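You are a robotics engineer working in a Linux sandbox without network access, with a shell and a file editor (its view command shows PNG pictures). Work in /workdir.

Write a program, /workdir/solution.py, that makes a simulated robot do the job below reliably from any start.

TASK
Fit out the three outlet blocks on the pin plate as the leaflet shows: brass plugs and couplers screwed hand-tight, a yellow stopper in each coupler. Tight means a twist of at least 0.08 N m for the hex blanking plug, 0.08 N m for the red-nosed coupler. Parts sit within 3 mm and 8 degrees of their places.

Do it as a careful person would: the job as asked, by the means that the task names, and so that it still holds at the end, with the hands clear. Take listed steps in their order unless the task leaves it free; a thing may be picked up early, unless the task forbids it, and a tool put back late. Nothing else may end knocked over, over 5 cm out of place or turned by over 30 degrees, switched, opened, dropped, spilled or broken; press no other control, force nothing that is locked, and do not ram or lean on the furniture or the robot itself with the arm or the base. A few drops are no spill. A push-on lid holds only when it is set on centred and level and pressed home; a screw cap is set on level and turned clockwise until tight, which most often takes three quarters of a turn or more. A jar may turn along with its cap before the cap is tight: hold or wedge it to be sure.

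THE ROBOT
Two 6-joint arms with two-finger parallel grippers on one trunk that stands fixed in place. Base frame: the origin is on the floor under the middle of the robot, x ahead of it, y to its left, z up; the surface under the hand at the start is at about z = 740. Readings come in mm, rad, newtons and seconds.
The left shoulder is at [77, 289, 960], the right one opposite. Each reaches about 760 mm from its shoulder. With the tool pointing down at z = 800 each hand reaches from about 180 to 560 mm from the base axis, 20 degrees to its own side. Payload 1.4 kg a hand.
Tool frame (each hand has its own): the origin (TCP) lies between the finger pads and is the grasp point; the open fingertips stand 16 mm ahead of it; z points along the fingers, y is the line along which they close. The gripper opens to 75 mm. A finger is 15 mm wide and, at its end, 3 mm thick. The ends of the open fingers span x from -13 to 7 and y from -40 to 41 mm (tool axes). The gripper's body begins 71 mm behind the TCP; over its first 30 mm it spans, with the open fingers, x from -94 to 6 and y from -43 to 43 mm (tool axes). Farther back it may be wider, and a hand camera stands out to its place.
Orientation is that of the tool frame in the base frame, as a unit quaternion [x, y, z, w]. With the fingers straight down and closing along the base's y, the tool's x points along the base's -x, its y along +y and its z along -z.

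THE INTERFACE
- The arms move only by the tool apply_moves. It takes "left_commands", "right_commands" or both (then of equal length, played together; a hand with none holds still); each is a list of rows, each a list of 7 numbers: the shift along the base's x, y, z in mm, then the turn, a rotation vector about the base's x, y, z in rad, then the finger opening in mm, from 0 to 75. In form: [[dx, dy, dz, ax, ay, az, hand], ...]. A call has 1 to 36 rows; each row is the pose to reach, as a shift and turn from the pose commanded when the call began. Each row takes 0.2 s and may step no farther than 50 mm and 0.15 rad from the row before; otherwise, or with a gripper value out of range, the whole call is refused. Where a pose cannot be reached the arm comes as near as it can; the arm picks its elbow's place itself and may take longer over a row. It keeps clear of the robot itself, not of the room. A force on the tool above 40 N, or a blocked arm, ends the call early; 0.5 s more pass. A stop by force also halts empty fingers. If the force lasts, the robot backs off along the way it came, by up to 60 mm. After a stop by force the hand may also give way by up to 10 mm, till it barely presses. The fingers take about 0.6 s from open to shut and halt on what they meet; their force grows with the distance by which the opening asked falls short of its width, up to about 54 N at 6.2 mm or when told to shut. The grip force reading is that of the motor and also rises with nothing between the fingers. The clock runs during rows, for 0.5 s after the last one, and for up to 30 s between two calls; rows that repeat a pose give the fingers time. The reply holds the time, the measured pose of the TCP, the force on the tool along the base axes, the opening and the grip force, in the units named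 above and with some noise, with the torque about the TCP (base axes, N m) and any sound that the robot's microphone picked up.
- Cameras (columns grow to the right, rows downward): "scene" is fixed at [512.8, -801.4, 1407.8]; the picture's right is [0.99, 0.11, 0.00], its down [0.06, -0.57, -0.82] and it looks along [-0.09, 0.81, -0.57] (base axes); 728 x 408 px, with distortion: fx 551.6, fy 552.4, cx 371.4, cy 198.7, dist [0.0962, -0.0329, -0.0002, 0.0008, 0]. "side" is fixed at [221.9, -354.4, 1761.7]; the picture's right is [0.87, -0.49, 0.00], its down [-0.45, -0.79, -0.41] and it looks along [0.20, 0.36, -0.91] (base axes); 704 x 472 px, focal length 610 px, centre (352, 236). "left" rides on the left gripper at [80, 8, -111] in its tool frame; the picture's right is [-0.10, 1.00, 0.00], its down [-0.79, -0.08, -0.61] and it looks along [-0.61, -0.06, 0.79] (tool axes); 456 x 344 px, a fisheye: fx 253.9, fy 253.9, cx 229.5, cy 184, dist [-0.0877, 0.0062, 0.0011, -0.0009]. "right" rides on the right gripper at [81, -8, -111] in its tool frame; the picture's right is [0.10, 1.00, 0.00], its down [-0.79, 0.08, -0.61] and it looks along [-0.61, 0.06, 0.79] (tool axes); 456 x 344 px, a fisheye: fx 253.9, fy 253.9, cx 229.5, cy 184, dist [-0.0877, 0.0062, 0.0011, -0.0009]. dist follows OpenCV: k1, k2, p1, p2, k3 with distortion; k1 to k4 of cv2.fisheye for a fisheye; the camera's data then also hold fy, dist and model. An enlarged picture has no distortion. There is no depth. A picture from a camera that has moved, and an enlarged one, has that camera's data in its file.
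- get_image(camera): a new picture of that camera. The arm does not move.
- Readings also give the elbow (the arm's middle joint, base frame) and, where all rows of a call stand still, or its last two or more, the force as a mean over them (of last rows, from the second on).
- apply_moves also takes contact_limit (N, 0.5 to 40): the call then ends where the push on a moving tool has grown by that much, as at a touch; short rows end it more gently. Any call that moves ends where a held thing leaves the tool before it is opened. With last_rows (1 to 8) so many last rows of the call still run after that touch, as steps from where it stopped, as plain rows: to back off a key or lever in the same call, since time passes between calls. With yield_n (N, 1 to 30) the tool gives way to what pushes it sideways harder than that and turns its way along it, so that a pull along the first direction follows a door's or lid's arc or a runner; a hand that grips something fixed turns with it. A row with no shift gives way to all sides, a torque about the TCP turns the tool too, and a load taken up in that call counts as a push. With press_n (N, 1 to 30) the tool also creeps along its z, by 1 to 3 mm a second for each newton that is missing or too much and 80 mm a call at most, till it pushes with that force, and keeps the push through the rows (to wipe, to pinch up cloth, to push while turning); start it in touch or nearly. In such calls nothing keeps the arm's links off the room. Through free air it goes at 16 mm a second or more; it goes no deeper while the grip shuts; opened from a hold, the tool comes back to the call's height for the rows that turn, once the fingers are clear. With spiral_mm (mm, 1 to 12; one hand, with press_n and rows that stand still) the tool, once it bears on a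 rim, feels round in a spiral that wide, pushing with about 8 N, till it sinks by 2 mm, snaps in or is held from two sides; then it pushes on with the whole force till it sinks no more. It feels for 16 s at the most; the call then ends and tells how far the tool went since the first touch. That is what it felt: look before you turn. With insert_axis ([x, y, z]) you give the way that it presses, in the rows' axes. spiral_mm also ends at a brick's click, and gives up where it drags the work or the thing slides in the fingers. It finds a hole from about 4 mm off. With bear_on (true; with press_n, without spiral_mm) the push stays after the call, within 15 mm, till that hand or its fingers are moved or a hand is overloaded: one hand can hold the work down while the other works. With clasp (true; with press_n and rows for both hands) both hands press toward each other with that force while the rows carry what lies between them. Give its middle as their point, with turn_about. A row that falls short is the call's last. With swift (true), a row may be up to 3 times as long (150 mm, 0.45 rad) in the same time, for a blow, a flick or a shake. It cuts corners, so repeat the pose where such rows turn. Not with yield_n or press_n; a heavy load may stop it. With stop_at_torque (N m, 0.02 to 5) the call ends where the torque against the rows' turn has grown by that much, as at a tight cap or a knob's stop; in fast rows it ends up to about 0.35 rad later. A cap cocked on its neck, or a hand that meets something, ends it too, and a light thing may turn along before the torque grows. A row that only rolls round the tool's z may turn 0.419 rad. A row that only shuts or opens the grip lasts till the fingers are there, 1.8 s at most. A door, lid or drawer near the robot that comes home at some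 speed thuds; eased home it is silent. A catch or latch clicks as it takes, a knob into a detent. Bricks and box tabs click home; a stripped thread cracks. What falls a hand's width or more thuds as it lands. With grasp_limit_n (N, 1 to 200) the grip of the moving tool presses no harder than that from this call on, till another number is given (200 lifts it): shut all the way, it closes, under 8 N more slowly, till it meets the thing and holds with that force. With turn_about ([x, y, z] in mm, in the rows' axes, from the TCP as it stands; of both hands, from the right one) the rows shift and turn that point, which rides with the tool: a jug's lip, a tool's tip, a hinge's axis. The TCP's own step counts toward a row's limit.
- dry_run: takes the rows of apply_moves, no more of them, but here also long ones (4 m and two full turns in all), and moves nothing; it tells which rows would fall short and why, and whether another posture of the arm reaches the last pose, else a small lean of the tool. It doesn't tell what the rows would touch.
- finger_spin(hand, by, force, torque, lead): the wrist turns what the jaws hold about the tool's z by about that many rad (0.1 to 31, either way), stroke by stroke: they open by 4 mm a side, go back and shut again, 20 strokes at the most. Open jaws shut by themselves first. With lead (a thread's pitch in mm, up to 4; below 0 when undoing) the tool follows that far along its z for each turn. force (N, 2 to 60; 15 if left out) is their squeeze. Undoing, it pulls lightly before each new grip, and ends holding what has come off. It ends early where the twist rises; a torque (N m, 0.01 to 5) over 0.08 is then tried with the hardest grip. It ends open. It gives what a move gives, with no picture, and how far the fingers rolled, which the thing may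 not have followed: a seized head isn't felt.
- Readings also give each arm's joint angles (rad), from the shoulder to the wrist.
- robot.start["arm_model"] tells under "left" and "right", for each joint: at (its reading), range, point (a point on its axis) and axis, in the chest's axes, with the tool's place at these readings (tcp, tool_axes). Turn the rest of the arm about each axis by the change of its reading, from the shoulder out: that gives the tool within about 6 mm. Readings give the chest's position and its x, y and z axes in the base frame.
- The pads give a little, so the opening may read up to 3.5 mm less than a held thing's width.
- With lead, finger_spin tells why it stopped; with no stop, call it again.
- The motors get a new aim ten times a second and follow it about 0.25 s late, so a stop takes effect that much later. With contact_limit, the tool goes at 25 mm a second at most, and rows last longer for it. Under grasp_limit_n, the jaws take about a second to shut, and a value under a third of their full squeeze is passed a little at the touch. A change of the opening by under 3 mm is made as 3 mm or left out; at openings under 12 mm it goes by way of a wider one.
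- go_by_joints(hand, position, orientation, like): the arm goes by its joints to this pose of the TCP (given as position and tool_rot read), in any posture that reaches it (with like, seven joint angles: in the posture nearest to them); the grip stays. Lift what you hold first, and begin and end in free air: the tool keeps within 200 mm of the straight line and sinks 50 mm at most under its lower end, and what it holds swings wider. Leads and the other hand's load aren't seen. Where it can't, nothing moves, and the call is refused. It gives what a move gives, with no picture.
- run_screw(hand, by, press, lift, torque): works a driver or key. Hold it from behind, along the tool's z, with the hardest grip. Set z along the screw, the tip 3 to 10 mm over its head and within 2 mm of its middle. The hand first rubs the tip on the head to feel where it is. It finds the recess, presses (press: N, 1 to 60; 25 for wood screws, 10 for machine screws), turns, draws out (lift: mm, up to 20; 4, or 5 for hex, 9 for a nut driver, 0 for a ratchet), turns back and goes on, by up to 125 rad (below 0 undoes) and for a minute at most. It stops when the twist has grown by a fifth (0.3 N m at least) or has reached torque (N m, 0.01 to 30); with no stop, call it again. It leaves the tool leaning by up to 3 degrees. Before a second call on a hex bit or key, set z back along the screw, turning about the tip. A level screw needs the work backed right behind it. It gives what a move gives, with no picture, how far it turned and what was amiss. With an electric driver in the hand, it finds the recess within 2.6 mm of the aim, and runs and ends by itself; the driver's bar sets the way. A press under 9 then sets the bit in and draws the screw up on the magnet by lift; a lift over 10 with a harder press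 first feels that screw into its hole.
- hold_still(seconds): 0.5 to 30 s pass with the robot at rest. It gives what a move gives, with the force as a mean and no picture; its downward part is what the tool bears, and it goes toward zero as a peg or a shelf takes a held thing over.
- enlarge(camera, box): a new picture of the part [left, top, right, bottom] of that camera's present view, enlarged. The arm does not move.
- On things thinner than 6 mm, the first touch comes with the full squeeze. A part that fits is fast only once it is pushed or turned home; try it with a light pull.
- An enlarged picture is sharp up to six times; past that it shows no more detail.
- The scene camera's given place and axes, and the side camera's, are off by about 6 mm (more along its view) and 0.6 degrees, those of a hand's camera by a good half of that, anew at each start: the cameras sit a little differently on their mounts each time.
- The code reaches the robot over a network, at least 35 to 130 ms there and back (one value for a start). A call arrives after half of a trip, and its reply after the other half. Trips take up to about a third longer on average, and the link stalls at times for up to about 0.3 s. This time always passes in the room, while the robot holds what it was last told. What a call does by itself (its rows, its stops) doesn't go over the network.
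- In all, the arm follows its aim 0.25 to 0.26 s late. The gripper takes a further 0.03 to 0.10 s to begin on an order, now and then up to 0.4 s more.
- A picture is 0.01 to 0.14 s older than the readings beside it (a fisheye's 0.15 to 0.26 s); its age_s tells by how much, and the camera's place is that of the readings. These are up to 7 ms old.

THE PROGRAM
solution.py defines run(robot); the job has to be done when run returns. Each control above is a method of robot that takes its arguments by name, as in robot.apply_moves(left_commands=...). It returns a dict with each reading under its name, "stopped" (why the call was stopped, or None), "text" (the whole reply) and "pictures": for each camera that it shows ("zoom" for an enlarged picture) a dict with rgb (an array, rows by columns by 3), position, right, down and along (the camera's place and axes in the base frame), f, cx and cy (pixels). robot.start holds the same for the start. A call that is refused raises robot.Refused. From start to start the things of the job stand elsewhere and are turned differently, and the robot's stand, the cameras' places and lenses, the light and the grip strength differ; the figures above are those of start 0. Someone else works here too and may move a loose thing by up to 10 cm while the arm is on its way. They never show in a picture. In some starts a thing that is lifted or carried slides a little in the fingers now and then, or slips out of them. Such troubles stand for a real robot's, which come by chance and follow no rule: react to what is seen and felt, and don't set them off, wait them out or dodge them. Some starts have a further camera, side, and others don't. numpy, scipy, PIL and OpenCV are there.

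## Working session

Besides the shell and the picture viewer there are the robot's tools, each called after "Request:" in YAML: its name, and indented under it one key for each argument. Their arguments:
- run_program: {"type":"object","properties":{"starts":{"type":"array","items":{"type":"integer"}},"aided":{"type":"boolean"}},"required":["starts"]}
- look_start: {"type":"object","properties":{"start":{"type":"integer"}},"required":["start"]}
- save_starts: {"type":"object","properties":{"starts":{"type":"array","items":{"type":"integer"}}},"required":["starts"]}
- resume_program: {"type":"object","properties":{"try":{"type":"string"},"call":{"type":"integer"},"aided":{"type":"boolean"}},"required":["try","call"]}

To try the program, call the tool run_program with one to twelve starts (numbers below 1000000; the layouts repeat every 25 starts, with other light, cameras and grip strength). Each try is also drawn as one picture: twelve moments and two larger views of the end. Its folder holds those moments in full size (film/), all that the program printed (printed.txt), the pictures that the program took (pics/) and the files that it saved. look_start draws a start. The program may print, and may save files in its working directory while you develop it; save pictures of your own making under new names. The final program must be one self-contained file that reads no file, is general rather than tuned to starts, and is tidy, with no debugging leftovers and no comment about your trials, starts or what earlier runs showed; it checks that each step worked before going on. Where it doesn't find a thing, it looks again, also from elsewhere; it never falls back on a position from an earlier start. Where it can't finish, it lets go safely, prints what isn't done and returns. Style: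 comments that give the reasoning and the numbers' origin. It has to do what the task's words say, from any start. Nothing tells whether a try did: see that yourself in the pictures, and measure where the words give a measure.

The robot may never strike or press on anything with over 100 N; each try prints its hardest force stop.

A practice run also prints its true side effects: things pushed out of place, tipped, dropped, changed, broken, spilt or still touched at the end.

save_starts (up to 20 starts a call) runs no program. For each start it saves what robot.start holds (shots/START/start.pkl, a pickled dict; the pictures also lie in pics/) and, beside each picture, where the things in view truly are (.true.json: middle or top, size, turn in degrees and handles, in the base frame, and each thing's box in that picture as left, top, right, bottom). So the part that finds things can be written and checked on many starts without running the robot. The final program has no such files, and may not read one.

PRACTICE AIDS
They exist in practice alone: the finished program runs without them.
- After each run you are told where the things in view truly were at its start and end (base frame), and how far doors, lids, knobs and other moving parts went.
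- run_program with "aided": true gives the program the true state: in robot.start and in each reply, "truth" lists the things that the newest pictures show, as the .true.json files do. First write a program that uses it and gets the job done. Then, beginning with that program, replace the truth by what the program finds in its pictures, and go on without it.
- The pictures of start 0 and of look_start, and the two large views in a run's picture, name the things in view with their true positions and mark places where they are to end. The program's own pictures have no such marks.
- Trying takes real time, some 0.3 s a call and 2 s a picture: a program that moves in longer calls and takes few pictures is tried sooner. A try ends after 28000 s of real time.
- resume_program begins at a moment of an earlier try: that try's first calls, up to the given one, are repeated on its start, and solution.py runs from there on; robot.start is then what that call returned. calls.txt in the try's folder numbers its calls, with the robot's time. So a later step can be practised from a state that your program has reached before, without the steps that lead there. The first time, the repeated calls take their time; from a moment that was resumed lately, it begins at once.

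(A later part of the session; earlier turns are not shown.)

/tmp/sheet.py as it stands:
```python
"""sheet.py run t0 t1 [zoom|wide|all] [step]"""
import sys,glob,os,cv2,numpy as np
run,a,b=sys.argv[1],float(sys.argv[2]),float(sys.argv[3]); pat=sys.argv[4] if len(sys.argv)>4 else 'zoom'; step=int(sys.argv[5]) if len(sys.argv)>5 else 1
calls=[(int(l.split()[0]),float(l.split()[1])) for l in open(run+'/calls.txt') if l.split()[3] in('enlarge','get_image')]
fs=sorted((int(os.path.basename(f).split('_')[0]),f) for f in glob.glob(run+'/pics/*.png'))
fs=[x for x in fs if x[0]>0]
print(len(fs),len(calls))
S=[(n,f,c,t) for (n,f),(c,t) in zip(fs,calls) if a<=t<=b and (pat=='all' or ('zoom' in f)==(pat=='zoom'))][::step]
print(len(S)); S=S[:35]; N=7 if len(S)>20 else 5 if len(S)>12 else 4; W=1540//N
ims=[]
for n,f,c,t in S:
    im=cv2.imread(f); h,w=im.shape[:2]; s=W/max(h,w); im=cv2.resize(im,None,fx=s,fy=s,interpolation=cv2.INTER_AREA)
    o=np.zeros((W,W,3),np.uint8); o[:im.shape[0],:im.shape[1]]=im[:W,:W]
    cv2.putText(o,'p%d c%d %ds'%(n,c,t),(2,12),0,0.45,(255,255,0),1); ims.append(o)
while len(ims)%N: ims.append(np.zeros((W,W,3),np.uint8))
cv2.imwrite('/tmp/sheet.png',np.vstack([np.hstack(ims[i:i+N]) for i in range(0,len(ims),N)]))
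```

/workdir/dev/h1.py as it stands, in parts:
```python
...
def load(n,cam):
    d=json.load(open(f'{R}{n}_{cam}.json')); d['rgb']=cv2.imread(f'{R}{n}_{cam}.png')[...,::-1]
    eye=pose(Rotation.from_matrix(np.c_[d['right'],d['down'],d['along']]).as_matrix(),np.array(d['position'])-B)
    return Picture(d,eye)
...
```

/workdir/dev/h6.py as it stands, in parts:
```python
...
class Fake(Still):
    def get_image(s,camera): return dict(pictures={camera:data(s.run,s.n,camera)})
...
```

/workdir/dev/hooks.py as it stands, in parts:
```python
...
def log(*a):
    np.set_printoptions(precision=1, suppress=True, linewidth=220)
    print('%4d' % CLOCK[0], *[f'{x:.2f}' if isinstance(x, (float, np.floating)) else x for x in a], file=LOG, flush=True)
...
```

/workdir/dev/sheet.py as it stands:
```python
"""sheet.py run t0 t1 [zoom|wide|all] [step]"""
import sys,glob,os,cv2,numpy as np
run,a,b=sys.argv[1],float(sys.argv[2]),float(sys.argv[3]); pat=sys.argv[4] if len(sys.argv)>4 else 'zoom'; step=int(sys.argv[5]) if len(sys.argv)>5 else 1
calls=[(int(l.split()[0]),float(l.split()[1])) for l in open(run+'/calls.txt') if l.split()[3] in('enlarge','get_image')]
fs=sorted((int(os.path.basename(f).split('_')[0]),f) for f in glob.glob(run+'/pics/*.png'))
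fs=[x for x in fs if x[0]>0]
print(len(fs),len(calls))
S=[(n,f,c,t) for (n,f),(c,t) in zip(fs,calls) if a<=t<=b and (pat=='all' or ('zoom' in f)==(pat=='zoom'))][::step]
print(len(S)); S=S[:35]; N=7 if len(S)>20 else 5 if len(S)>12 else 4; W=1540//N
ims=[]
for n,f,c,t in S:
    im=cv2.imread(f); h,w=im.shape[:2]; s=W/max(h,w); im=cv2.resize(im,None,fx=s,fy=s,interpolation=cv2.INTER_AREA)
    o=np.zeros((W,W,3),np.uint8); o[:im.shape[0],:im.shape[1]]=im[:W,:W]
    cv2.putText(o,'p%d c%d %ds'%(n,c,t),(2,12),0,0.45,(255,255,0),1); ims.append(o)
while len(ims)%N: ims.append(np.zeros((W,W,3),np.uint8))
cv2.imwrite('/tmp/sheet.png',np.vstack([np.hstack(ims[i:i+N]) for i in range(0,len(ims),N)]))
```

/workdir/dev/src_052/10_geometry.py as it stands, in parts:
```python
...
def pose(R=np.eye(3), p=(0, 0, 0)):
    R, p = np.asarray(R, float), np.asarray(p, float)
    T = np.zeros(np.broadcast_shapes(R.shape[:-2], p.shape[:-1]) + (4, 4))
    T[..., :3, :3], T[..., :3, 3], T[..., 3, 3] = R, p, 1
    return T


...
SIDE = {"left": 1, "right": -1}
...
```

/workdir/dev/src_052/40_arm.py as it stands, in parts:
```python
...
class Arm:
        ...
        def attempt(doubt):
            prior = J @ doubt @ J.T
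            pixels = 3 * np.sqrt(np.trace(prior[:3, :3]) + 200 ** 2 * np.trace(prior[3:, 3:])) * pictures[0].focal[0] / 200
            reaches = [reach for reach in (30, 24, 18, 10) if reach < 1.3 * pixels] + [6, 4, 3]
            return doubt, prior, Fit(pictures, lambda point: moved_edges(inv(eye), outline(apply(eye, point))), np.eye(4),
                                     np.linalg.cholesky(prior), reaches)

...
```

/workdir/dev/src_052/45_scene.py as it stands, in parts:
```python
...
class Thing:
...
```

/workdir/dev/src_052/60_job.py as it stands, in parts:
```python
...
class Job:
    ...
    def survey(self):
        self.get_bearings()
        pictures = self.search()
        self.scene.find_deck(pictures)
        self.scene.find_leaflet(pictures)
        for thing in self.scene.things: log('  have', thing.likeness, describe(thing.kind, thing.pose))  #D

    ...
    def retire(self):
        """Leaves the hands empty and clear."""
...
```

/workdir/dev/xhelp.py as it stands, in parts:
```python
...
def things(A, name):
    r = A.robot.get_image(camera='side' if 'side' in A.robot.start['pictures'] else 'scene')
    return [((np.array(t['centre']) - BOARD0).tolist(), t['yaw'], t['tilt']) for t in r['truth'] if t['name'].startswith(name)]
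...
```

View /workdir/runs/052_start1024/film.png

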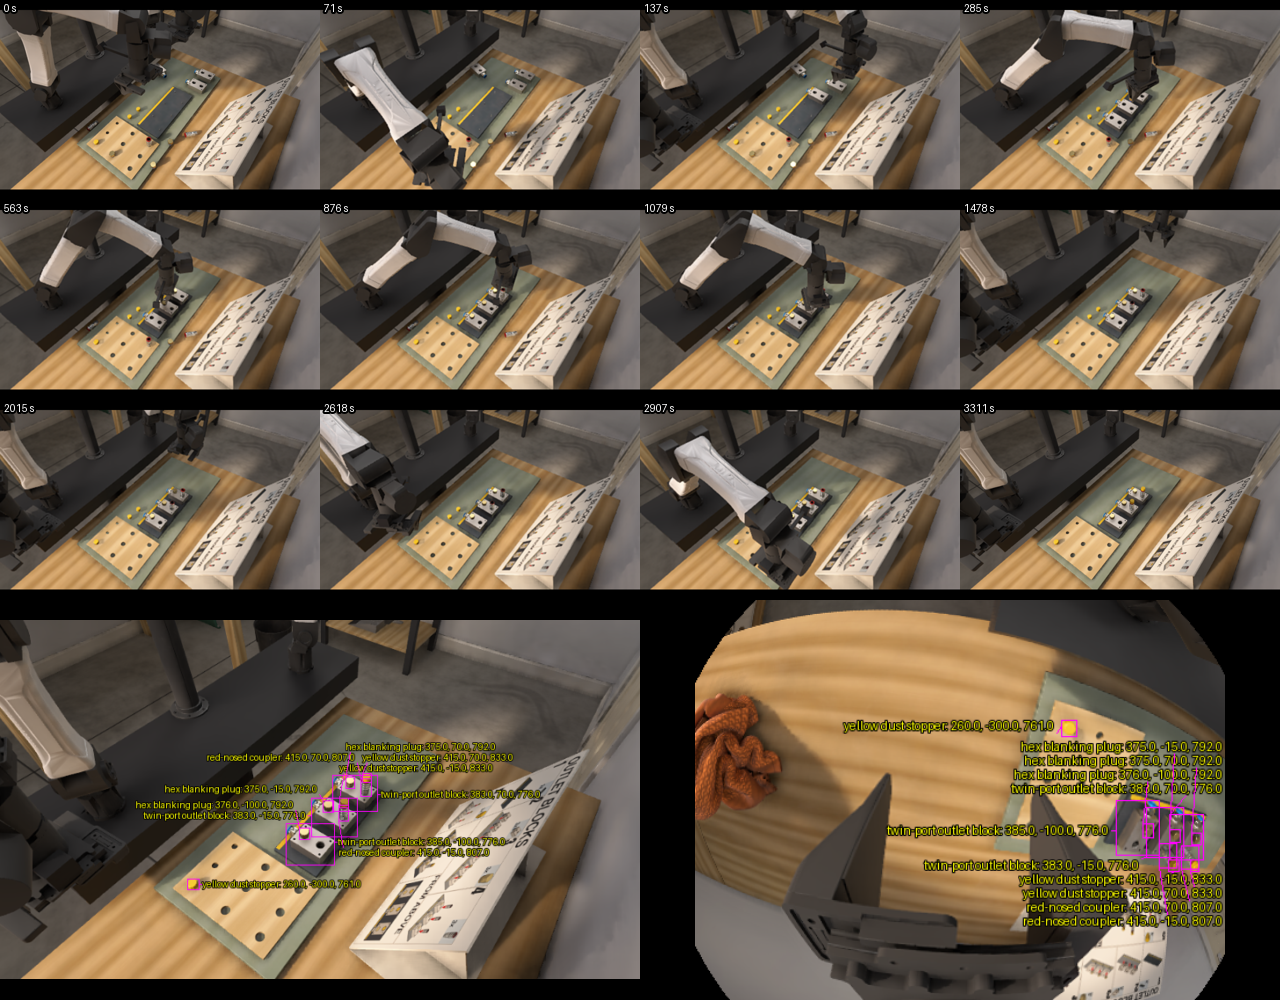

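```bash
cd /workdir; python3 dev/sheet.py runs/052_start1024 1270 1400 all
```

```text
1384 1384
72
```

View /tmp/sheet.png

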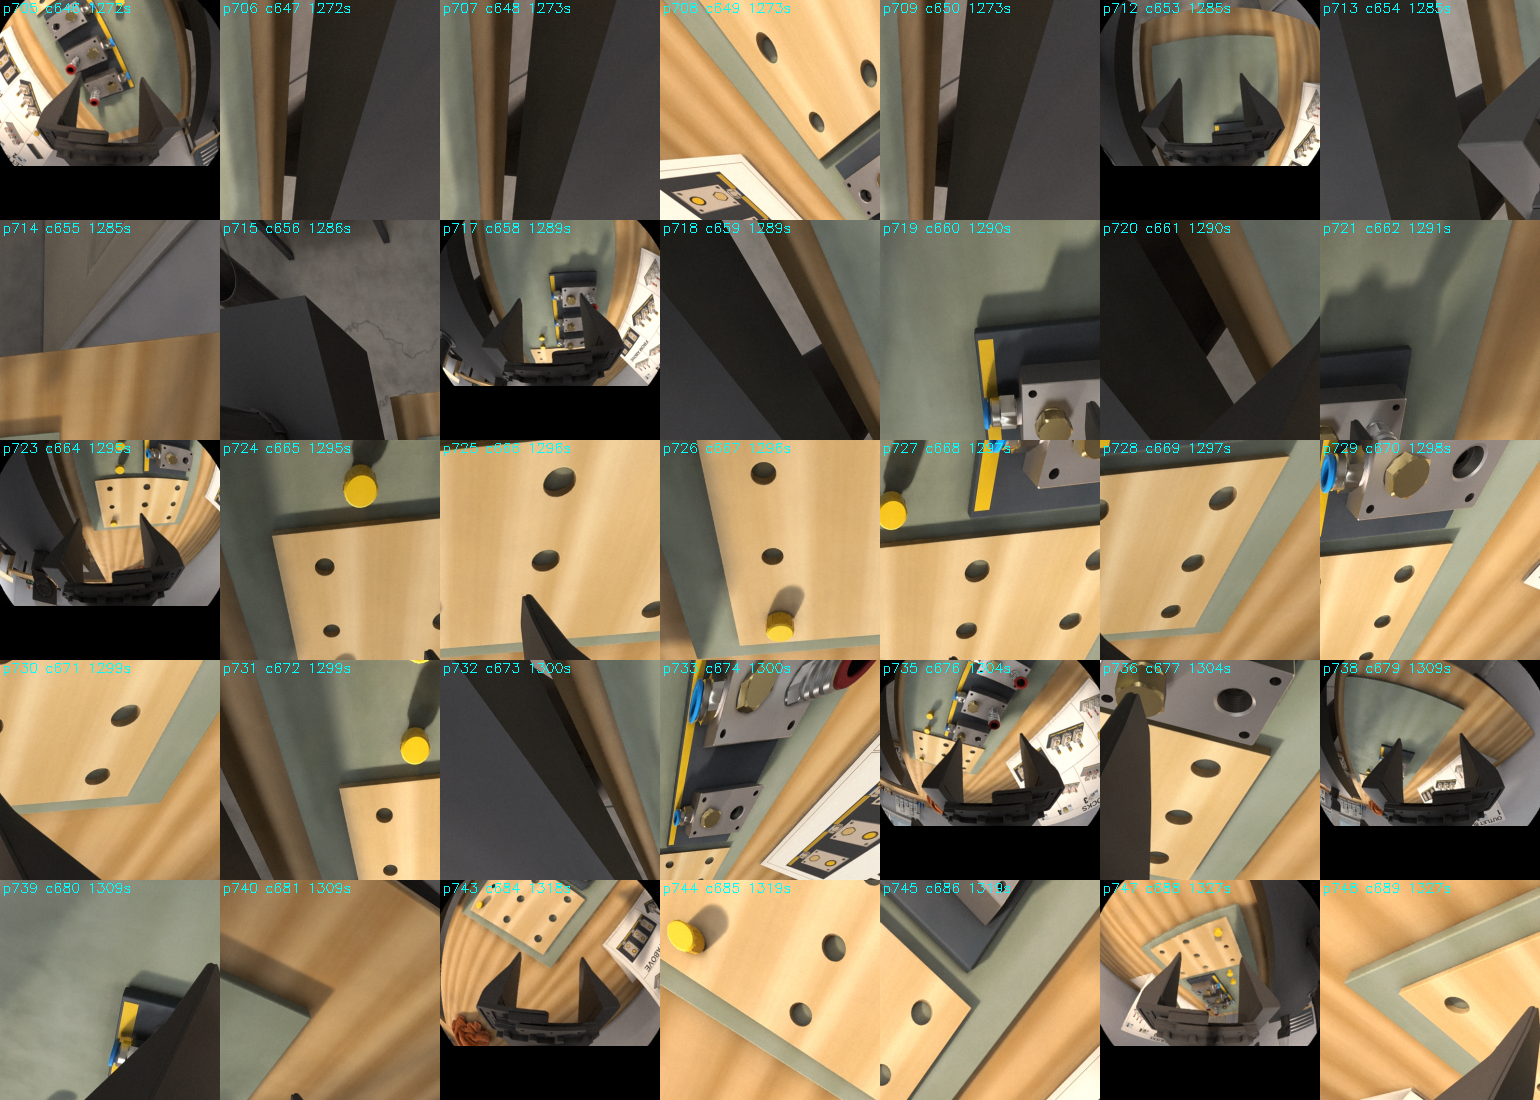

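```bash
cd /workdir; python3 dev/sheet.py runs/052_start1024 1170 1250 all; awk '$2>1170 && $2<1250' runs/052_start1024/calls.txt | tr '\n' ';'
```

```text
1384 1384
15
581 1171.9 s apply_moves;582 1172.7 s apply_moves;583 1173.9 s apply_moves;584 1179.2 s apply_moves;585 1180.4 s apply_moves;586 1187.9 s apply_moves;587 1188.8 s apply_moves;588 1190.0 s apply_moves;589 1195.3 s apply_moves;590 1196.5 s apply_moves;591 1197.9 s apply_moves;592 1198.8 s apply_moves;593 1200.0 s apply_moves;594 1201.2 s apply_moves;595 1202.4 s apply_moves;596 1203.5 s apply_moves;597 1204.8 s apply_moves;598 1206.0 s apply_moves;599 1207.2 s apply_moves;600 1208.5 s apply_moves;601 1211.7 s apply_moves;602 1213.0 s apply_moves;603 1215.8 s apply_moves;604 1215.9 s get_image;605 1216.1 s enlarge;606 1224.5 s apply_moves;607 1224.7 s get_image;608 1224.9 s enlarge;609 1227.8 s apply_moves;610 1228.0 s get_image;611 1230.5 s apply_moves;612 1231.8 s apply_moves;613 1233.6 s apply_moves;614 1234.6 s apply_moves;615 1236.0 s apply_moves;616 1236.9 s apply_moves;617 1237.7 s apply_moves;618 1238.5 s apply_moves;619 1241.2 s apply_moves;620 1241.3 s get_image;621 1241.5 s enlarge;622 1242.2 s enlarge;623 1242.8 s enlarge;624 1243.4 s enlarge;625 1243.9 s enlarge;626 1244.3 s enlarge;627 1244.8 s enlarge;628 1249.2 s apply_moves;629 1249.3 s get_image;630 1249.6 s enlarge;
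```

View /tmp/sheet.png

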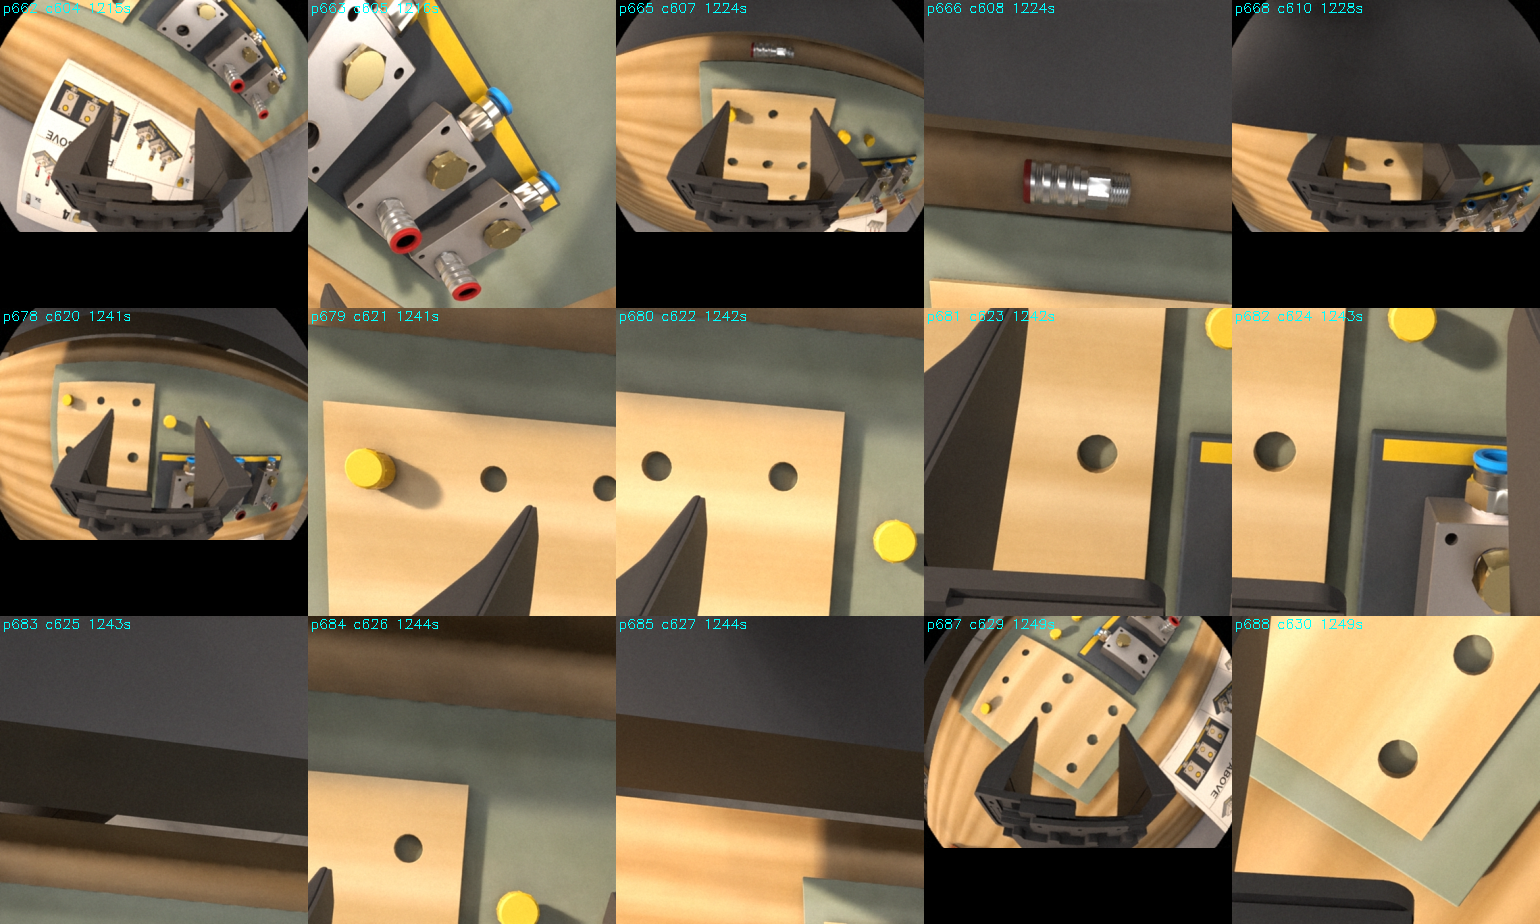

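```bash
cd /workdir; cat dev/build.py; sed -n 1,200p dev/dbg.py 2>/dev/null | head -120; ls dev | tr '\n' ' '
```

```text
"""build.py final | build.py [state] [extra.py ...]"""
import sys,glob,re,base64,os
s=''.join(open(p).read() for p in sorted(glob.glob('/workdir/dev/src/*.py')))
if sys.argv[1:]==['final']:
    s=''.join(l for l in s.splitlines(True) if not l.rstrip().endswith('#D'))
else:
    for extra in ['/workdir/dev/hooks.py']+sys.argv[1:]: s+='\n\n'+(('STATE = %r\n'%base64.b64encode(open(extra,'rb').read())) if extra.endswith('.state') else open(extra).read())
open('/workdir/solution.py','w').write(s)
os.chdir('/tmp'); exec(compile(s,'solution.py','exec'),{'__name__':'x'})
a1.py a10.py a2.py a3.py a4.py a5.py a6.py a7.py a8.py a9.py all.py b1.py b2.py b3.py b4.py b5.py b6.py b7.py b8.py b9.py ba.py build.py c1.py c2.py d1.py d2.py d3.py d4.py e1.py e10.py e11.py e12.py e13.py e2.py e3.py e4.py e5.py e6.py e7.py e8.py e9.py ed.py f1.py final_030.py final_034.py final_044.py final_047.py final_052.py g0.py g1.py g2.py g3.py g4.py g5.py g6.py g7.py h1.py h2.py h3.py h4.py h5.py h6.py h7.py h8.py hooks.py k.py k1.py k2.py k3.py k4.py k5.py k6.py k7.py kin0.py kv.py lathe.py lg.sh lib.py m0.py mont.py p1.py p2.py p3.py p4.py p5.py p6.py q1.py s1.py s10.py s2.py s3.py s4.py s5.py s6.py s7.py s8.py s9.py sheet.py sk.py src src_026 src_028 src_032 src_033 src_034 src_038 src_039 src_044 src_047 src_052 src_old t1.py t2.py tab.py v0.py xhelp.py y1.py zv.py 
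```

```bash
cd /workdir; cat dev/hooks.py; cat dev/s9.py; cat dev/src/35_shapes.py | head -150; python3 - <<'EOF'
import json,glob
# which layouts have things near the table's front edge?
for s in range(25):
    fs=glob.glob(f'/workdir/shots/{s}/pics/*.true.json')+glob.glob(f'/workdir/shots/{s}/*.true.json')
    seen={}
    for f in fs:
        d=json.load(open(f))
        for t in (d if isinstance(d,list) else d.get('things',[])):
            m=t.get('middle')
            if m and m[0]<240: seen[(t['name'],tuple(round(v) for v in m))]=t.get('turn')
    print(s,list(seen))
EOF
```

```text
import pickle, time, base64
LOG = open('log.txt', 'w')
PICS, TRUTH, CLOCK = [], {}, [0.0]
KEY = {'twin': 'block', 'hex ': 'plug', 'red-': 'coupler', 'yell': 'stopper'}
BOARD0 = None
def log(*a):
    np.set_printoptions(precision=1, suppress=True, linewidth=220)
    print('%4d' % CLOCK[0], *[f'{x:.2f}' if isinstance(x, (float, np.floating)) else x for x in a], file=LOG, flush=True)
def keep(tag, A, P, **kw):
    d = dict(tag=tag, t=CLOCK[0], png=cv2.imencode('.png', P.rgb)[1], f=P.focal[0], fy=P.focal[1], cx=P.centre[0] + .5, cy=P.centre[1] + .5, eye=P.eye, tool=A.tool, mount=A.mount,
             opening=A.opening, hand=A.hand, cargo=A.cargo and A.cargo.name, held=A.held, q=A.q, truth=list(TRUTH.get('now', [])), board=BOARD0, clear=cv2.imencode('.png', P.clear)[1], **kw)
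    if P.warp is not None: d.update(model='fisheye', dist=list(P.warp[3::-1]))
    with open('kept%02d.pkl' % (CLOCK[0] // 250), 'ab') as f: pickle.dump(d, f)
def heard(A, reply):
    CLOCK[0] = reply['time_s']
    lines = [l for l in reply['text'].split('\n') if 'sound' in l or 'hear' in l or 'short' in l or 'reach' in l]
    if lines or reply['stopped']: log('      !!', reply['stopped'], lines)
def true_near(point):
    ts = [t for t in TRUTH.get('now', []) if t['name'][:4] in KEY]
    if not ts or BOARD0 is None: return ''
    t = min(ts, key=lambda t: distance(np.array(t['centre']) - BOARD0, point))
    return '| true %s off %s yaw %d tilt %d' % (KEY[t['name'][:4]], np.round(point - np.array(t['centre']) + BOARD0, 1), t['yaw'], t['tilt'])
def describe(kind, T):
    c = apply(T, kind.centre)
    return '%s at %s tilt %.0f dir %.0f %s' % (kind.name, np.round(c, 1), np.degrees(np.arccos(np.clip(T[2, 2], -1, 1))), np.degrees(heading(T[:3, 0] if abs(T[2, 2]) > .8 else T[:3, 2])), true_near(c))
def angles(T): return 'yaw %.0f lean %.0f cant %.0f' % tuple(np.degrees([wrap(heading(T[:3, 1]) - np.pi / 2), np.arctan2(-T[2, 0], -T[2, 2]), np.arcsin(np.clip(T[2, 1], -1, 1))]))
def final_look(job, thing, tool):
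    A = job.arm; job.look(); z = job.zoom(thing.centre, thing.kind.size + 12); s, T = follow_up(z, thing.kind, thing.pose, 7)
    keep('final', A, z, kind=thing.kind.name, was=thing.pose, found=T, likeness=s)
    c = apply(inv(A.tool) @ T, thing.kind.centre) - apply(inv(tool), thing.centre)
    log('    final look', s, 'thing off in tool', c, describe(thing.kind, T))
class Spy:
    def __init__(s, robot):
        global BOARD0
        s.r, s.start, s.Refused, s.n, s.tcps = robot, robot.start, robot.Refused, 0, [0 * Z]
        for t in robot.start.get('truth', []):
            if 'board' in t['name']: BOARD0 = np.array(t['centre']) * [1, 1, 0]
            if 'leaflet' in t['name']: log('true leaflet', t['centre'], t['yaw'])
        log('true board', BOARD0)
    def __getattr__(s, name):
        def call(**kw):
            r = getattr(s.r, name)(**kw); s.n += 1
            if r.get('truth'):
                TRUTH['now'] = r['truth']
                tcps = [np.array(r[h + '_position']) for h in SIDE if h + '_position' in r] or s.tcps
                s.tcps = tcps
                for t in r['truth']:
                    if t['name'][:4] in KEY:
                        c = np.array(t['centre'], float); known = TRUTH.setdefault(t['name'], [])
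                        if not any(distance(c, k) < 6 for k in known):
                            if len(known) >= 3 and min(distance(c, p) for p in tcps) > 45 and BOARD0 is not None: log('TRUE NEW PLACE', KEY[t['name'][:4]], c - BOARD0, 'tilt', t['tilt'])
                            known.append(c)
            return r
        return call
def checkpoint(job, name):
    state = dict(arms=[{k: (v.name if k == 'cargo' and v else v) for k, v in A.__dict__.items() if k not in ('robot', 'reply', 'lens', 'partner')} for A in job.arms], active=job.arms.index(job.arm),
                 scene={k: v for k, v in job.scene.__dict__.items() if k != 'things'}, things=[dict(t.__dict__, kind=t.kind.name) for t in job.scene.things], board=BOARD0, n=job.arm.robot.n,
                 slots=[s.thing and job.scene.things.index(s.thing) for s in job.slots])
    pickle.dump(state, open('%s.state' % name, 'wb')); log('checkpoint', name, 'after call', job.arm.robot.n)
def restore(robot):
    global BOARD0
    s = pickle.loads(base64.b64decode(STATE)); K = {k.name: k for k in KINDS}; BOARD0 = s['board']; robot.n = s['n'] + 2
    robot.start = dict(robot.start, pictures={h: robot.r.get_image(camera=h)['pictures'][h] for h in SIDE})
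    job = Job(robot)
    for A, d in zip(job.arms, s['arms']): A.__dict__.update(d, cargo=K.get(d['cargo']))
    job.arm = job.arms[s['active']]; job.scene.__dict__.update(s['scene'])
    for d in s['things']:
        t = Thing(K[d['kind']], d['pose'], 0); t.__dict__.update(d, kind=K[d['kind']]); job.scene.things.append(t)
    for slot, i in zip(job.slots, s['slots']): slot.thing = None if i is None else job.scene.things[i]; slot.done = slot.driven = i is not None
    return job
_run = run
def run(robot):
    import traceback
    try: (resume(Spy(robot)) if 'STATE' in globals() else _run(robot))
    except Exception: log('CRASH', traceback.format_exc()); print('crash')
def resume(robot):
    job = restore(robot)
    try: job.assemble(); job.retire()
    except Trouble as t: log('STOPPED', t)
    log('END')
STATE = None
def resume(robot):
    robot.start = dict(robot.start, pictures={h: robot.r.get_image(camera=h)['pictures'][h] for h in SIDE})
    job = Job(robot)
    for slot in job.slots[:11]:
        slot.thing = Thing(slot.kind, slot.home, 1, fitted=True); slot.thing.home = slot.done = slot.driven = True
        job.scene.things.append(slot.thing)
    job.slot = job.slots[11]
    job.survey(); job.assemble(); job.retire()
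    print([slot.done for slot in job.slots]); log('END')
def board_guesses(picture): return [pose(p=(395 + x, -15 + y, 0)) for x in (-15, 0, 15) for y in (-15, 0, 15)]


# ---------------------------------------------------------------- the kinds of things
# A thing's frame has its origin in the middle of the underside and z up as it is fitted. The sizes were measured in
# enlarged pictures.

RED_STEP = np.array([-0.1, 1.0, 0.8])  # in shade, from the red plastic to wood, green, metal or the dark fingers


class Turned:
    """A turned part. Rows of `profile` hold a height, a radius and the tint from there on, from the bottom's middle
    to the top's; `flats` (height from, height to, width) mills a hexagon on it.

    `tint` is the colour that gives it away, `anchor` the height of that, and `sure` the likeness (see `likeness`) that
    tells it from other things. It is gripped at the height `pinch` with `squeeze` N and weighs `weight` N. Let go at a
    tilt of up to `steady`, about half of that at which it tips over, it settles.
    """

    def __init__(self, name, profile, tint, anchor, sure, pinch, squeeze, weight, steady, flats=(0, 0, 0)):
        self.name, self.tint, self.anchor, self.sure, self.flats = name, tint, anchor * Z, sure, flats
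        self.pinch, self.squeeze, self.weight, self.steady = pinch * Z, squeeze, weight, steady
        heights, radii, tints = np.array(profile, float).T
        self.length, self.radius = heights.max(), radii.max()
        self.width, self.centre = flats[2] or 2 * self.radius, self.length / 2 * Z
        self.size = np.hypot(self.length / 2, self.radius)
        self.core = np.linspace(self.radius, self.length - self.radius, 5)[:, None] * Z
        self.section = np.zeros((int(10 * self.length) + 21, int(10 * self.radius) + 11), np.uint8)  # 0.1 mm a pixel
        cv2.fillPoly(self.section, [np.round(10 * np.c_[radii, heights + 1]).astype(np.int32)], 1)
        self.section = cv2.erode(self.section, np.ones((5, 5), np.uint8))

        angles = round_about(48)
        mesh = np.minimum(radii[:, None], self.milled(heights[:, None], angles))[..., None] * ring(angles)
        mesh += heights[:, None, None] * Z
        around, up = np.roll(mesh, -1, 1) - mesh, np.diff(mesh, axis=0)
        normals = unit(np.cross(around[:-1] + around[1:], up))
        tints = np.broadcast_to(tints[:-1, None, None], normals.shape)
        # Every edge of the mesh: a point, its direction, and the normals, tints and inward ways of its two faces.
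        rings = [mesh[1:-1] + around[1:-1] / 2, unit(around[1:-1]), normals[:-1], normals[1:],
                 tints[:-1], tints[1:], -unit(up[:-1]), unit(up[1:])]
        rows, marks = [np.concatenate(rings, -1).reshape(-1, 24)], []
        for i, span in enumerate(distance(up[:, 0])):
            count = int(span / 1.2) if heights[i] != heights[i + 1] else 0
            for share in (np.arange(count) + 0.5) / max(count, 1):
                rows.append(np.concatenate([mesh[i] + share * up[i], unit(up[i]), np.roll(normals[i], 1, 0), normals[i],
                                            tints[i], tints[i], -unit(np.roll(around[i], 1, 0)), unit(around[i])], -1))
            count = round(span / 3.5)
            for share in (np.arange(count) + 0.5) / max(count, 1):
                marks.append(np.concatenate([mesh[i] + share * up[i], normals[i], tints[i, :, :1]], -1)[1::3])
        self.mesh = np.concatenate(rows).reshape(-1, 8, 3).transpose(1, 0, 2)
        self.skin = np.concatenate(marks)
        self.hull = np.concatenate([mesh[1:-1, ::4].reshape(-1, 3), self.skin[:, :3]])

    def milled(self, heights, angles):
        low, high, width = self.flats
        return np.where((low < heights) & (heights <= high), width / 2 / np.cos(wrap(angles, np.pi / 3)), np.inf)

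    def hides(self, points, eye):
        ray = points[:, None] + unit(eye - points)[:, None] * np.geomspace(0.5, 30, 12)[:, None]
        radii, heights = distance(ray[..., :2]), ray[..., 2]
        solid = sample(self.section, 10 * np.stack([radii, heights + 1], -1), cv2.INTER_NEAREST, cv2.BORDER_CONSTANT)
        return ((solid > 0) & (radii < self.milled(heights, heading(ray)) - 0.2)).any(1)

    def outline(self, eye):
        points, along, normal_a, normal_b, tint_a, tint_b, into_a, into_b = self.mesh
        a, b = (normal_a * (eye - points)).sum(1) > 0, (normal_b * (eye - points)).sum(1) > 0
        red_a, red_b = tint_a[:, 0] == RED, tint_b[:, 0] == RED
        # A bend shows as a change of light or of what is mirrored, but hardly on the dark red plastic.
        bend = ~red_a & ~red_b & ((normal_a * normal_b).sum(1) < 0.85)
        shown = np.flatnonzero((a != b) | (a & b & (bend | (tint_a[:, 0] != tint_b[:, 0]))))
        shown = shown[~self.hides(points[shown], eye)]
        from_a = (a & ~(b & red_b))[shown, None]
        return np.c_[points[shown], along[shown], -np.where(from_a, into_a[shown], into_b[shown]),
                     np.where(from_a, red_a[shown, None], red_b[shown, None]) * RED_STEP]

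    def marks(self, eye):
        """Points of the surface that show from `eye`, and their tints."""
        facing = (self.skin[:, 3:6] * unit(eye - self.skin[:, :3])).sum(1)
        skin = self.skin[facing > np.where(self.skin[:, 6] == BLUE, 0.75, 0.25)]  # at a slant the thread's glint hides the blue
        skin = skin[~self.hides(skin[:, :3], eye)]
        return skin[:, :3], skin[:, 6].astype(int)

    def above(self, height):
        """The same part as it shows when all up to a height is hidden."""
        part = copy.copy(self)
        part.mesh, part.skin = self.mesh[:, self.mesh[0, :, 2] > height], self.skin[self.skin[:, 2] > height]
        return part

    def postures(self, count):
        """The turns in which it can rest: upright, on its head, and lying in `count` directions."""
        standing = rot(np.arange(0, 60, 15 if self.flats[2] else 60)[:, None] * DEG * Z)
        return [*standing, *(standing @ rot(np.pi * X)), *(rot(round_about(count)[:, None] * Z) @ rot(np.pi / 2 * Y))]


PLUG = Turned("plug", [(0, 0, BRASS), (0, 6.65, BRASS), (1.1, 8.17, BRASS), (3.1, 8.17, BLUE), (7, 8.17, BRASS),
                       (10.4, 8.17, BRASS), (10.41, 9.25, BRASS), (11.3, 11, BRASS), (21, 11, BRASS), (22, 9.25, BRASS),
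                       (22, 0, BRASS)], flats=(10.4, 22, 19),
              tint=BRASS, anchor=12, sure=0.23, pinch=18, squeeze=25, weight=0.4, steady=15 * DEG)
COUPLER = Turned("coupler", [(24, 0, STEEL), (24, 3.5, STEEL), (0, 3.5, STEEL), (0, 7.4, STEEL), (1, 7.88, STEEL),
                             (9.3, 7.88, STEEL), (10.1, 9.27, STEEL), (20.2, 9.27, STEEL), (21.5, 8.63, STEEL),
                             (24.3, 8.63, STEEL), (24.3, 9.93, STEEL), (46.9, 9.93, RED), (49, 9.85, RED), (50.2, 9.07, RED),
                             (50.2, 6.25, RED), (46.9, 5.9, STEEL), (26, 5.9, STEEL), (26, 0, STEEL)],
                 tint=RED, anchor=49, sure=0.25, pinch=36, squeeze=60, weight=0.6, steady=4 * DEG)
STOPPER = Turned("stopper", [(0, 0, YELLOW), (0, 4.9, YELLOW), (0.55, 5.5, YELLOW), (8, 5.5, YELLOW), (8, 9, YELLOW),
                             (18, 9, YELLOW), (19, 8, YELLOW), (19, 0, YELLOW)],
                 tint=YELLOW, anchor=13, sure=0.42, pinch=16.5, squeeze=20, weight=0.0, steady=10 * DEG)


class Block:
    """An outlet block: its inlet points to -x."""

    HALF, HEIGHT = np.array([38.5, 25.64]), 26.0
    PORTS = np.array([[-20.1, 0, HEIGHT], [20.1, 0, HEIGHT]])
    HOLES = lattice([-31.75, 31.75], [-19.08, 19.08], [HEIGHT])
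    name, tint, width, length, radius, size = "block", BLUE, 2 * HALF[1], HEIGHT, HALF[1], 56
    sure, squeeze, weight, steady = 0.45, 60, 2.6, 3 * DEG
    core = lattice(np.arange(-42, 20, 10), [0], [13])
    anchor, centre, pinch = np.array([-61.0, 0, 16]), np.array([-12.0, 0, 13]), np.array([-3.0, 0, 11])

    def __init__(self):
        self.collar = ring(round_about(16)) @ rot(np.pi / 2 * Y).T
        self.hull = np.concatenate([lattice(np.linspace(-1, 1, 9), np.linspace(-1, 1, 7), [0, 1]) * [*self.HALF, self.HEIGHT],
                                    *(11 * self.collar + [x, 0, 13] for x in (-50, -62.5))])

    def outline(self, eye):
        """The chamfers mirror one thing or another, so only the holes' far sides and the far edges are used."""
        (x, y), top = self.HALF, self.HEIGHT
        rows = [circle_edges(hole, 2.5, 16, METAL - HOLLOW) for hole in self.HOLES]
        for port in self.PORTS:
            bore = circle_edges(port - 1.1 * Z, 7.77, 40, METAL - HOLLOW)
            rows.append(bore[bore[:, 6:9] @ unit(eye - port) < 0.6])
        box = slab_edges((-x, x, -y, y), top - 0.5, top - 0.5, eye, 2, np.zeros(3))
        rows.append(box[((eye - box[:, :3]) * box[:, 6:9]).sum(1) < -3])
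        return np.concatenate(rows)

    def marks(self, eye):
        collar = 10 * self.collar[self.collar @ unit(eye - self.anchor) > 0.1] + [-61, 0, 13]
        top = lattice([-22, 0, 22], [-18, 18], [self.HEIGHT])
        return np.r_[collar, top], np.r_[[BLUE] * len(collar), [STEEL] * len(top)].astype(int)

    def above(self, _):
        return self

    def postures(self, count):
        return list(rot(round_about(count)[:, None] * Z))


def grown(kind, by):
    return kind.hull + by * unit(kind.hull - kind.centre)


0 []
1 []
2 []
3 []
4 []
5 []
6 []
7 []
8 []
9 []
10 []
11 []
12 []
13 []
14 []
15 []
16 []
17 []
18 []
19 []
20 []
21 []
22 []
23 []
24 []
```

```bash
cd /workdir; ls shots | head -3; ls shots/0 shots/0/pics; head -40 dev/p1.py; cat dev/src/30_bench.py | head -40
cat > dev/s11.py <<'EOF'
STATE = None
def resume(robot):
    robot.start = dict(robot.start, pictures={h: robot.r.get_image(camera=h)['pictures'][h] for h in SIDE})
    job = Job(robot)
    for slot in job.slots[:8]:
        slot.thing = Thing(slot.kind, slot.home, 1, fitted=True); slot.thing.home = slot.done = slot.driven = True
        job.scene.things.append(slot.thing)
    job.slot = job.slots[8]
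    job.survey()
    job.attempt(job.advance, False)
    if job.lost_at is not None: job.attempt(job.advance, False)
    job.retire(); log('END')
def board_guesses(picture): return [pose(p=(345 + x, -15 + y, 0)) for x in (-15, 0, 15) for y in (-15, 0, 15)]
EOF
python3 dev/build.py dev/s11.py
```

```text
0
1
10
shots/0:
pics
start.pkl

shots/0/pics:
000_left.json
000_left.png
000_left.true.json
000_right.json
000_right.png
000_right.true.json
000_scene.json
000_scene.png
000_scene.true.json
000_side.json
000_side.png
000_side.true.json
exec(open('/workdir/dev/lib.py').read()); import os,time; os.chdir('/tmp'); exec(open('/workdir/dev/hooks.py').read())
K={'twin':BLOCK,'hex ':PLUG,'red-':COUPLER,'yell':STOPPER}
def world(s):
    B=board_of(s); robot=Still(s); arms=[Arm(robot,h) for h in SIDE]; S=Scene(); S.base=pose(p=-B)
    for A in arms: A.foot=S.base
    for t in truth(s):
        c=np.array(t['centre'])-B; k=K.get(t['name'][:4])
        if k:
            Ts=[placed(rot(t['yaw']*DEG*Z)@rot(sg*t['tilt']*DEG*X),k.centre,c) for sg in ((1,-1) if os.environ.get('SG') else (-1,1))]
            def miss(T): P=apply(T,k.hull); return round(abs((P[:,2]-ground(P,1)).min())/3)
            S.things.append(Thing(k,min(Ts,key=miss),.5))
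        elif 'leaflet' in t['name']:
            S.leaflet=pose(rot((t['yaw']+90)*DEG*Z),c*[1,1,0]+[0,0,740])@pose(p=(-96.5,0,0)); S.leaflet_half=230
    if S.leaflet_half>1e4: S.leaflet=pose(p=(228,-30,740)); S.leaflet_half=230
    return S,arms
YAW0={BLOCK:0,PLUG:0,COUPLER:0,STOPPER:0}; TILT={BLOCK:X,PLUG:Y,COUPLER:Y,STOPPER:Y}
def simulate(s,verbose=True):
    S,arms=world(s); out=[]; job=Job(Still(s)); job.arms,job.scene=arms,S; t0=time.time()
    short=lambda T: angles(T).replace('yaw ','').replace('lean ','').replace(' cant -0','').replace(' cant 0','')
    for slot in job.slots:
        job.slot=slot; steps=[]
        if not S.loose(slot.kind): out.append(slot.kind.name+' missing'); continue
        for n in range(12):
            plan=functools.cache(job.plan); th=job.choose(plan); kind=th.kind
            c,A,tool,held=plan(kind).pick(S,th); steps.append('%s%.0f'%(kind.name[0],c)); S.things.remove(th)
            if c>HOPELESS: print('     HOPELESS',c,describe(kind,th.pose)); break
            A.held=held; tool2,fit=plan(kind).release(A,kind is slot.kind)
            if verbose or c>12 or kind is not slot.kind: print('     %.1f'%c,describe(kind,th.pose),'w%d %s[%s]->%s[%s]'%(grip_width(kind,held),A.hand[0],short(tool),'SLOT' if fit else np.round((tool2@held)[:2,3]).astype(int),short(tool2)))
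            new=Thing(kind,tool2@held if fit else levelled(kind,tool2@held),.5,fit); new.may_stay=True; S.things.append(new)
            if fit: slot.thing=new; break
        out.append('-'.join(steps))
    print(s,board_of(s)[:2],' '.join(out),'%ds'%(time.time()-t0),flush=True)
if __name__=='__main__':
    for s in sys.argv[2:]: simulate(int(s),sys.argv[1]=='v')


# ---------------------------------------------------------------- the bench
# All work is done in the board's frame: the origin is under the middle of the green board, x points from the plate's
# yellow stripe across the plate, z is the height over the floor. The sizes were measured in enlarged pictures.

TABLE_TOP, BOARD_TOP, RACK_TOP, PLATE_TOP = 740.0, 752.0, 758.0, 764.0
BOARD = (-150, 150, -330, 330)  # x from, x to, y from, y to
RACK = (-115, 115, -310, -150)
PLATE = (-13.3, 96.7, -135, 135)
STRIPE = (-11.1, -2.1, -130, 130)
RACK_HOLES = [(np.array([x, y, RACK_TOP]), radius) for x, radius in ((-85, 6.3), (0, 8.75), (85, 8.5))
              for y in (-175, -230, -285)]
SEATS = [pose(p=(49.9, y, PLATE_TOP - 0.5)) for y in (-85, 0, 85)]  # where the blocks go: between the two pins of a pair

GREEN, WOOD, PALE_WOOD, SLATE, PAINT, METAL, HOLLOW = shade(
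    [[135, 148, 118], [205, 155, 90], [225, 185, 125], [72, 78, 84], [235, 195, 50], [200, 195, 185], [45, 42, 38]])


def within(points, extent, inset=0.0):
    x, y = points[..., 0], points[..., 1]
    return (extent[0] + inset < x) & (x < extent[1] - inset) & (extent[2] + inset < y) & (y < extent[3] - inset)


def by_hole(points, margin):
    return np.any([distance(points[..., :2], centre[:2]) < radius + margin for centre, radius in RACK_HOLES], 0)


def ground(points, inset=0.0):
    """The bench's height under points. `inset` draws its steps back."""
    on_rack = within(points, RACK, inset)
    if on_rack.any():
        on_rack &= ~by_hole(points, inset)
    return np.select([within(points, PLATE, inset), on_rack, within(points, BOARD, inset)],
                     [PLATE_TOP, RACK_TOP, BOARD_TOP], TABLE_TOP)


def slab_edges(extent, low, high, eye, spacing, colour_step, rounding=(0, 0)):
    """A slab's outline: the lower edge of the sides that face the eye, else the upper. Rounding draws them in."""
    x0, x1, y0, y1 = extent
```

Request:
resume_program:
  try: "052_start1024"
  call: 605
  aided: true

```text
start 1024: the program ran to its end; ended at 1330 s after 87 calls; force stops 0; side effects: none; picture: runs/053_start1024/film.png
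truly, at the start (base frame, mm): twin-port outlet block middle [418.0, 185.0, 765.0], turned 0.0 degrees; yellow dust stopper middle [284.0, -139.0, 761.0], turned 178.0 degrees; twin-port outlet block middle [418.0, 272.0, 765.0], turned 0.0 degrees; yellow dust stopper middle [288.0, -87.0, 761.0], turned -158.0 degrees; twin-port outlet block middle [218.0, 165.0, 765.0], turned 163.0 degrees; yellow dust stopper middle [260.0, -300.0, 761.0], turned -90.0 degrees; hex blanking plug middle [491.0, -137.0, 763.0], turned -13.0 degrees; red-nosed coupler middle [430.0, -190.0, 777.0], turned -90.0 degrees; hex blanking plug middle [492.0, -246.0, 763.0], turned -86.0 degrees; red-nosed coupler middle [534.0, -51.0, 749.0], turned 138.0 degrees; hex blanking plug middle [345.0, -300.0, 763.0], turned -90.0 degrees; red-nosed coupler middle [180.0, -253.0, 749.0], turned 1.0 degrees; outlet parts board middle [345.0, -15.0, 749.0], turned -90.0 degrees; pin plate middle [387.0, -15.0, 762.0], turned -90.0 degrees; outlet block leaflet middle [676.0, -18.0, 873.0], turned -94.0 degrees
truly, at the end (base frame, mm): twin-port outlet block middle [384.0, -15.0, 776.0], turned -1.0 degrees; yellow dust stopper middle [284.0, -139.0, 761.0], turned 178.0 degrees; twin-port outlet block middle [383.0, 70.0, 776.0], turned -1.0 degrees; yellow dust stopper middle [288.0, -87.0, 761.0], turned -158.0 degrees; twin-port outlet block middle [385.0, -100.0, 776.0], turned 0.0 degrees; yellow dust stopper middle [260.0, -300.0, 761.0], turned -90.0 degrees; hex blanking plug middle [376.0, -100.0, 792.0], turned 76.0 degrees; red-nosed coupler middle [415.0, 70.0, 807.0], turned -53.0 degrees; hex blanking plug middle [375.0, 70.0, 792.0], turned 89.0 degrees; red-nosed coupler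 middle [416.0, -15.0, 807.0], turned 40.0 degrees; hex blanking plug middle [376.0, -15.0, 792.0], turned 14.0 degrees; red-nosed coupler middle [180.0, -253.0, 749.0], turned 1.0 degrees; outlet parts board middle [345.0, -15.0, 749.0], turned -90.0 degrees; pin plate middle [387.0, -15.0, 762.0], turned -90.0 degrees
With the coupler of the right outlet: the arm stopped: out of reach.
With the coupler of the right outlet: the arm stopped: out of reach.
With the coupler of the right outlet: the arm stopped: out of reach.
With the coupler of the right outlet: the arm stopped: out of reach.
With the coupler of the right outlet: the arm stopped: out of reach.
With the coupler of the right outlet: the arm stopped: out of reach.
With the coupler of the right outlet: the arm stopped: out of reach.
With the coupler of the right outlet: the arm stopped: out of reach.
With the coupler of the right outlet: the arm stopped: out of reach.
With the coupler of the right outlet: the arm stopped: out of reach.
With the coupler of the right outlet: the arm stopped: out of reach.
With the coupler of the right outlet: the arm stopped: out of reach.
With the coupler of the right outlet: the arm stopped: out of reach.
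With the coupler of the right outlet: the arm stopped: out of reach.
With the coupler of the right outlet: the arm stopped: out of reach.
With the coupler of the right outlet: the arm stopped: out of reach.
With the coupler of the right outlet: the arm stopped: out of reach.
With the coupler of the right outlet: the arm stopped: out of reach.
With the coupler of the right outlet: the arm stopped: out of reach.
With the coupler of the right outlet: the arm stopped: out of reach.
```

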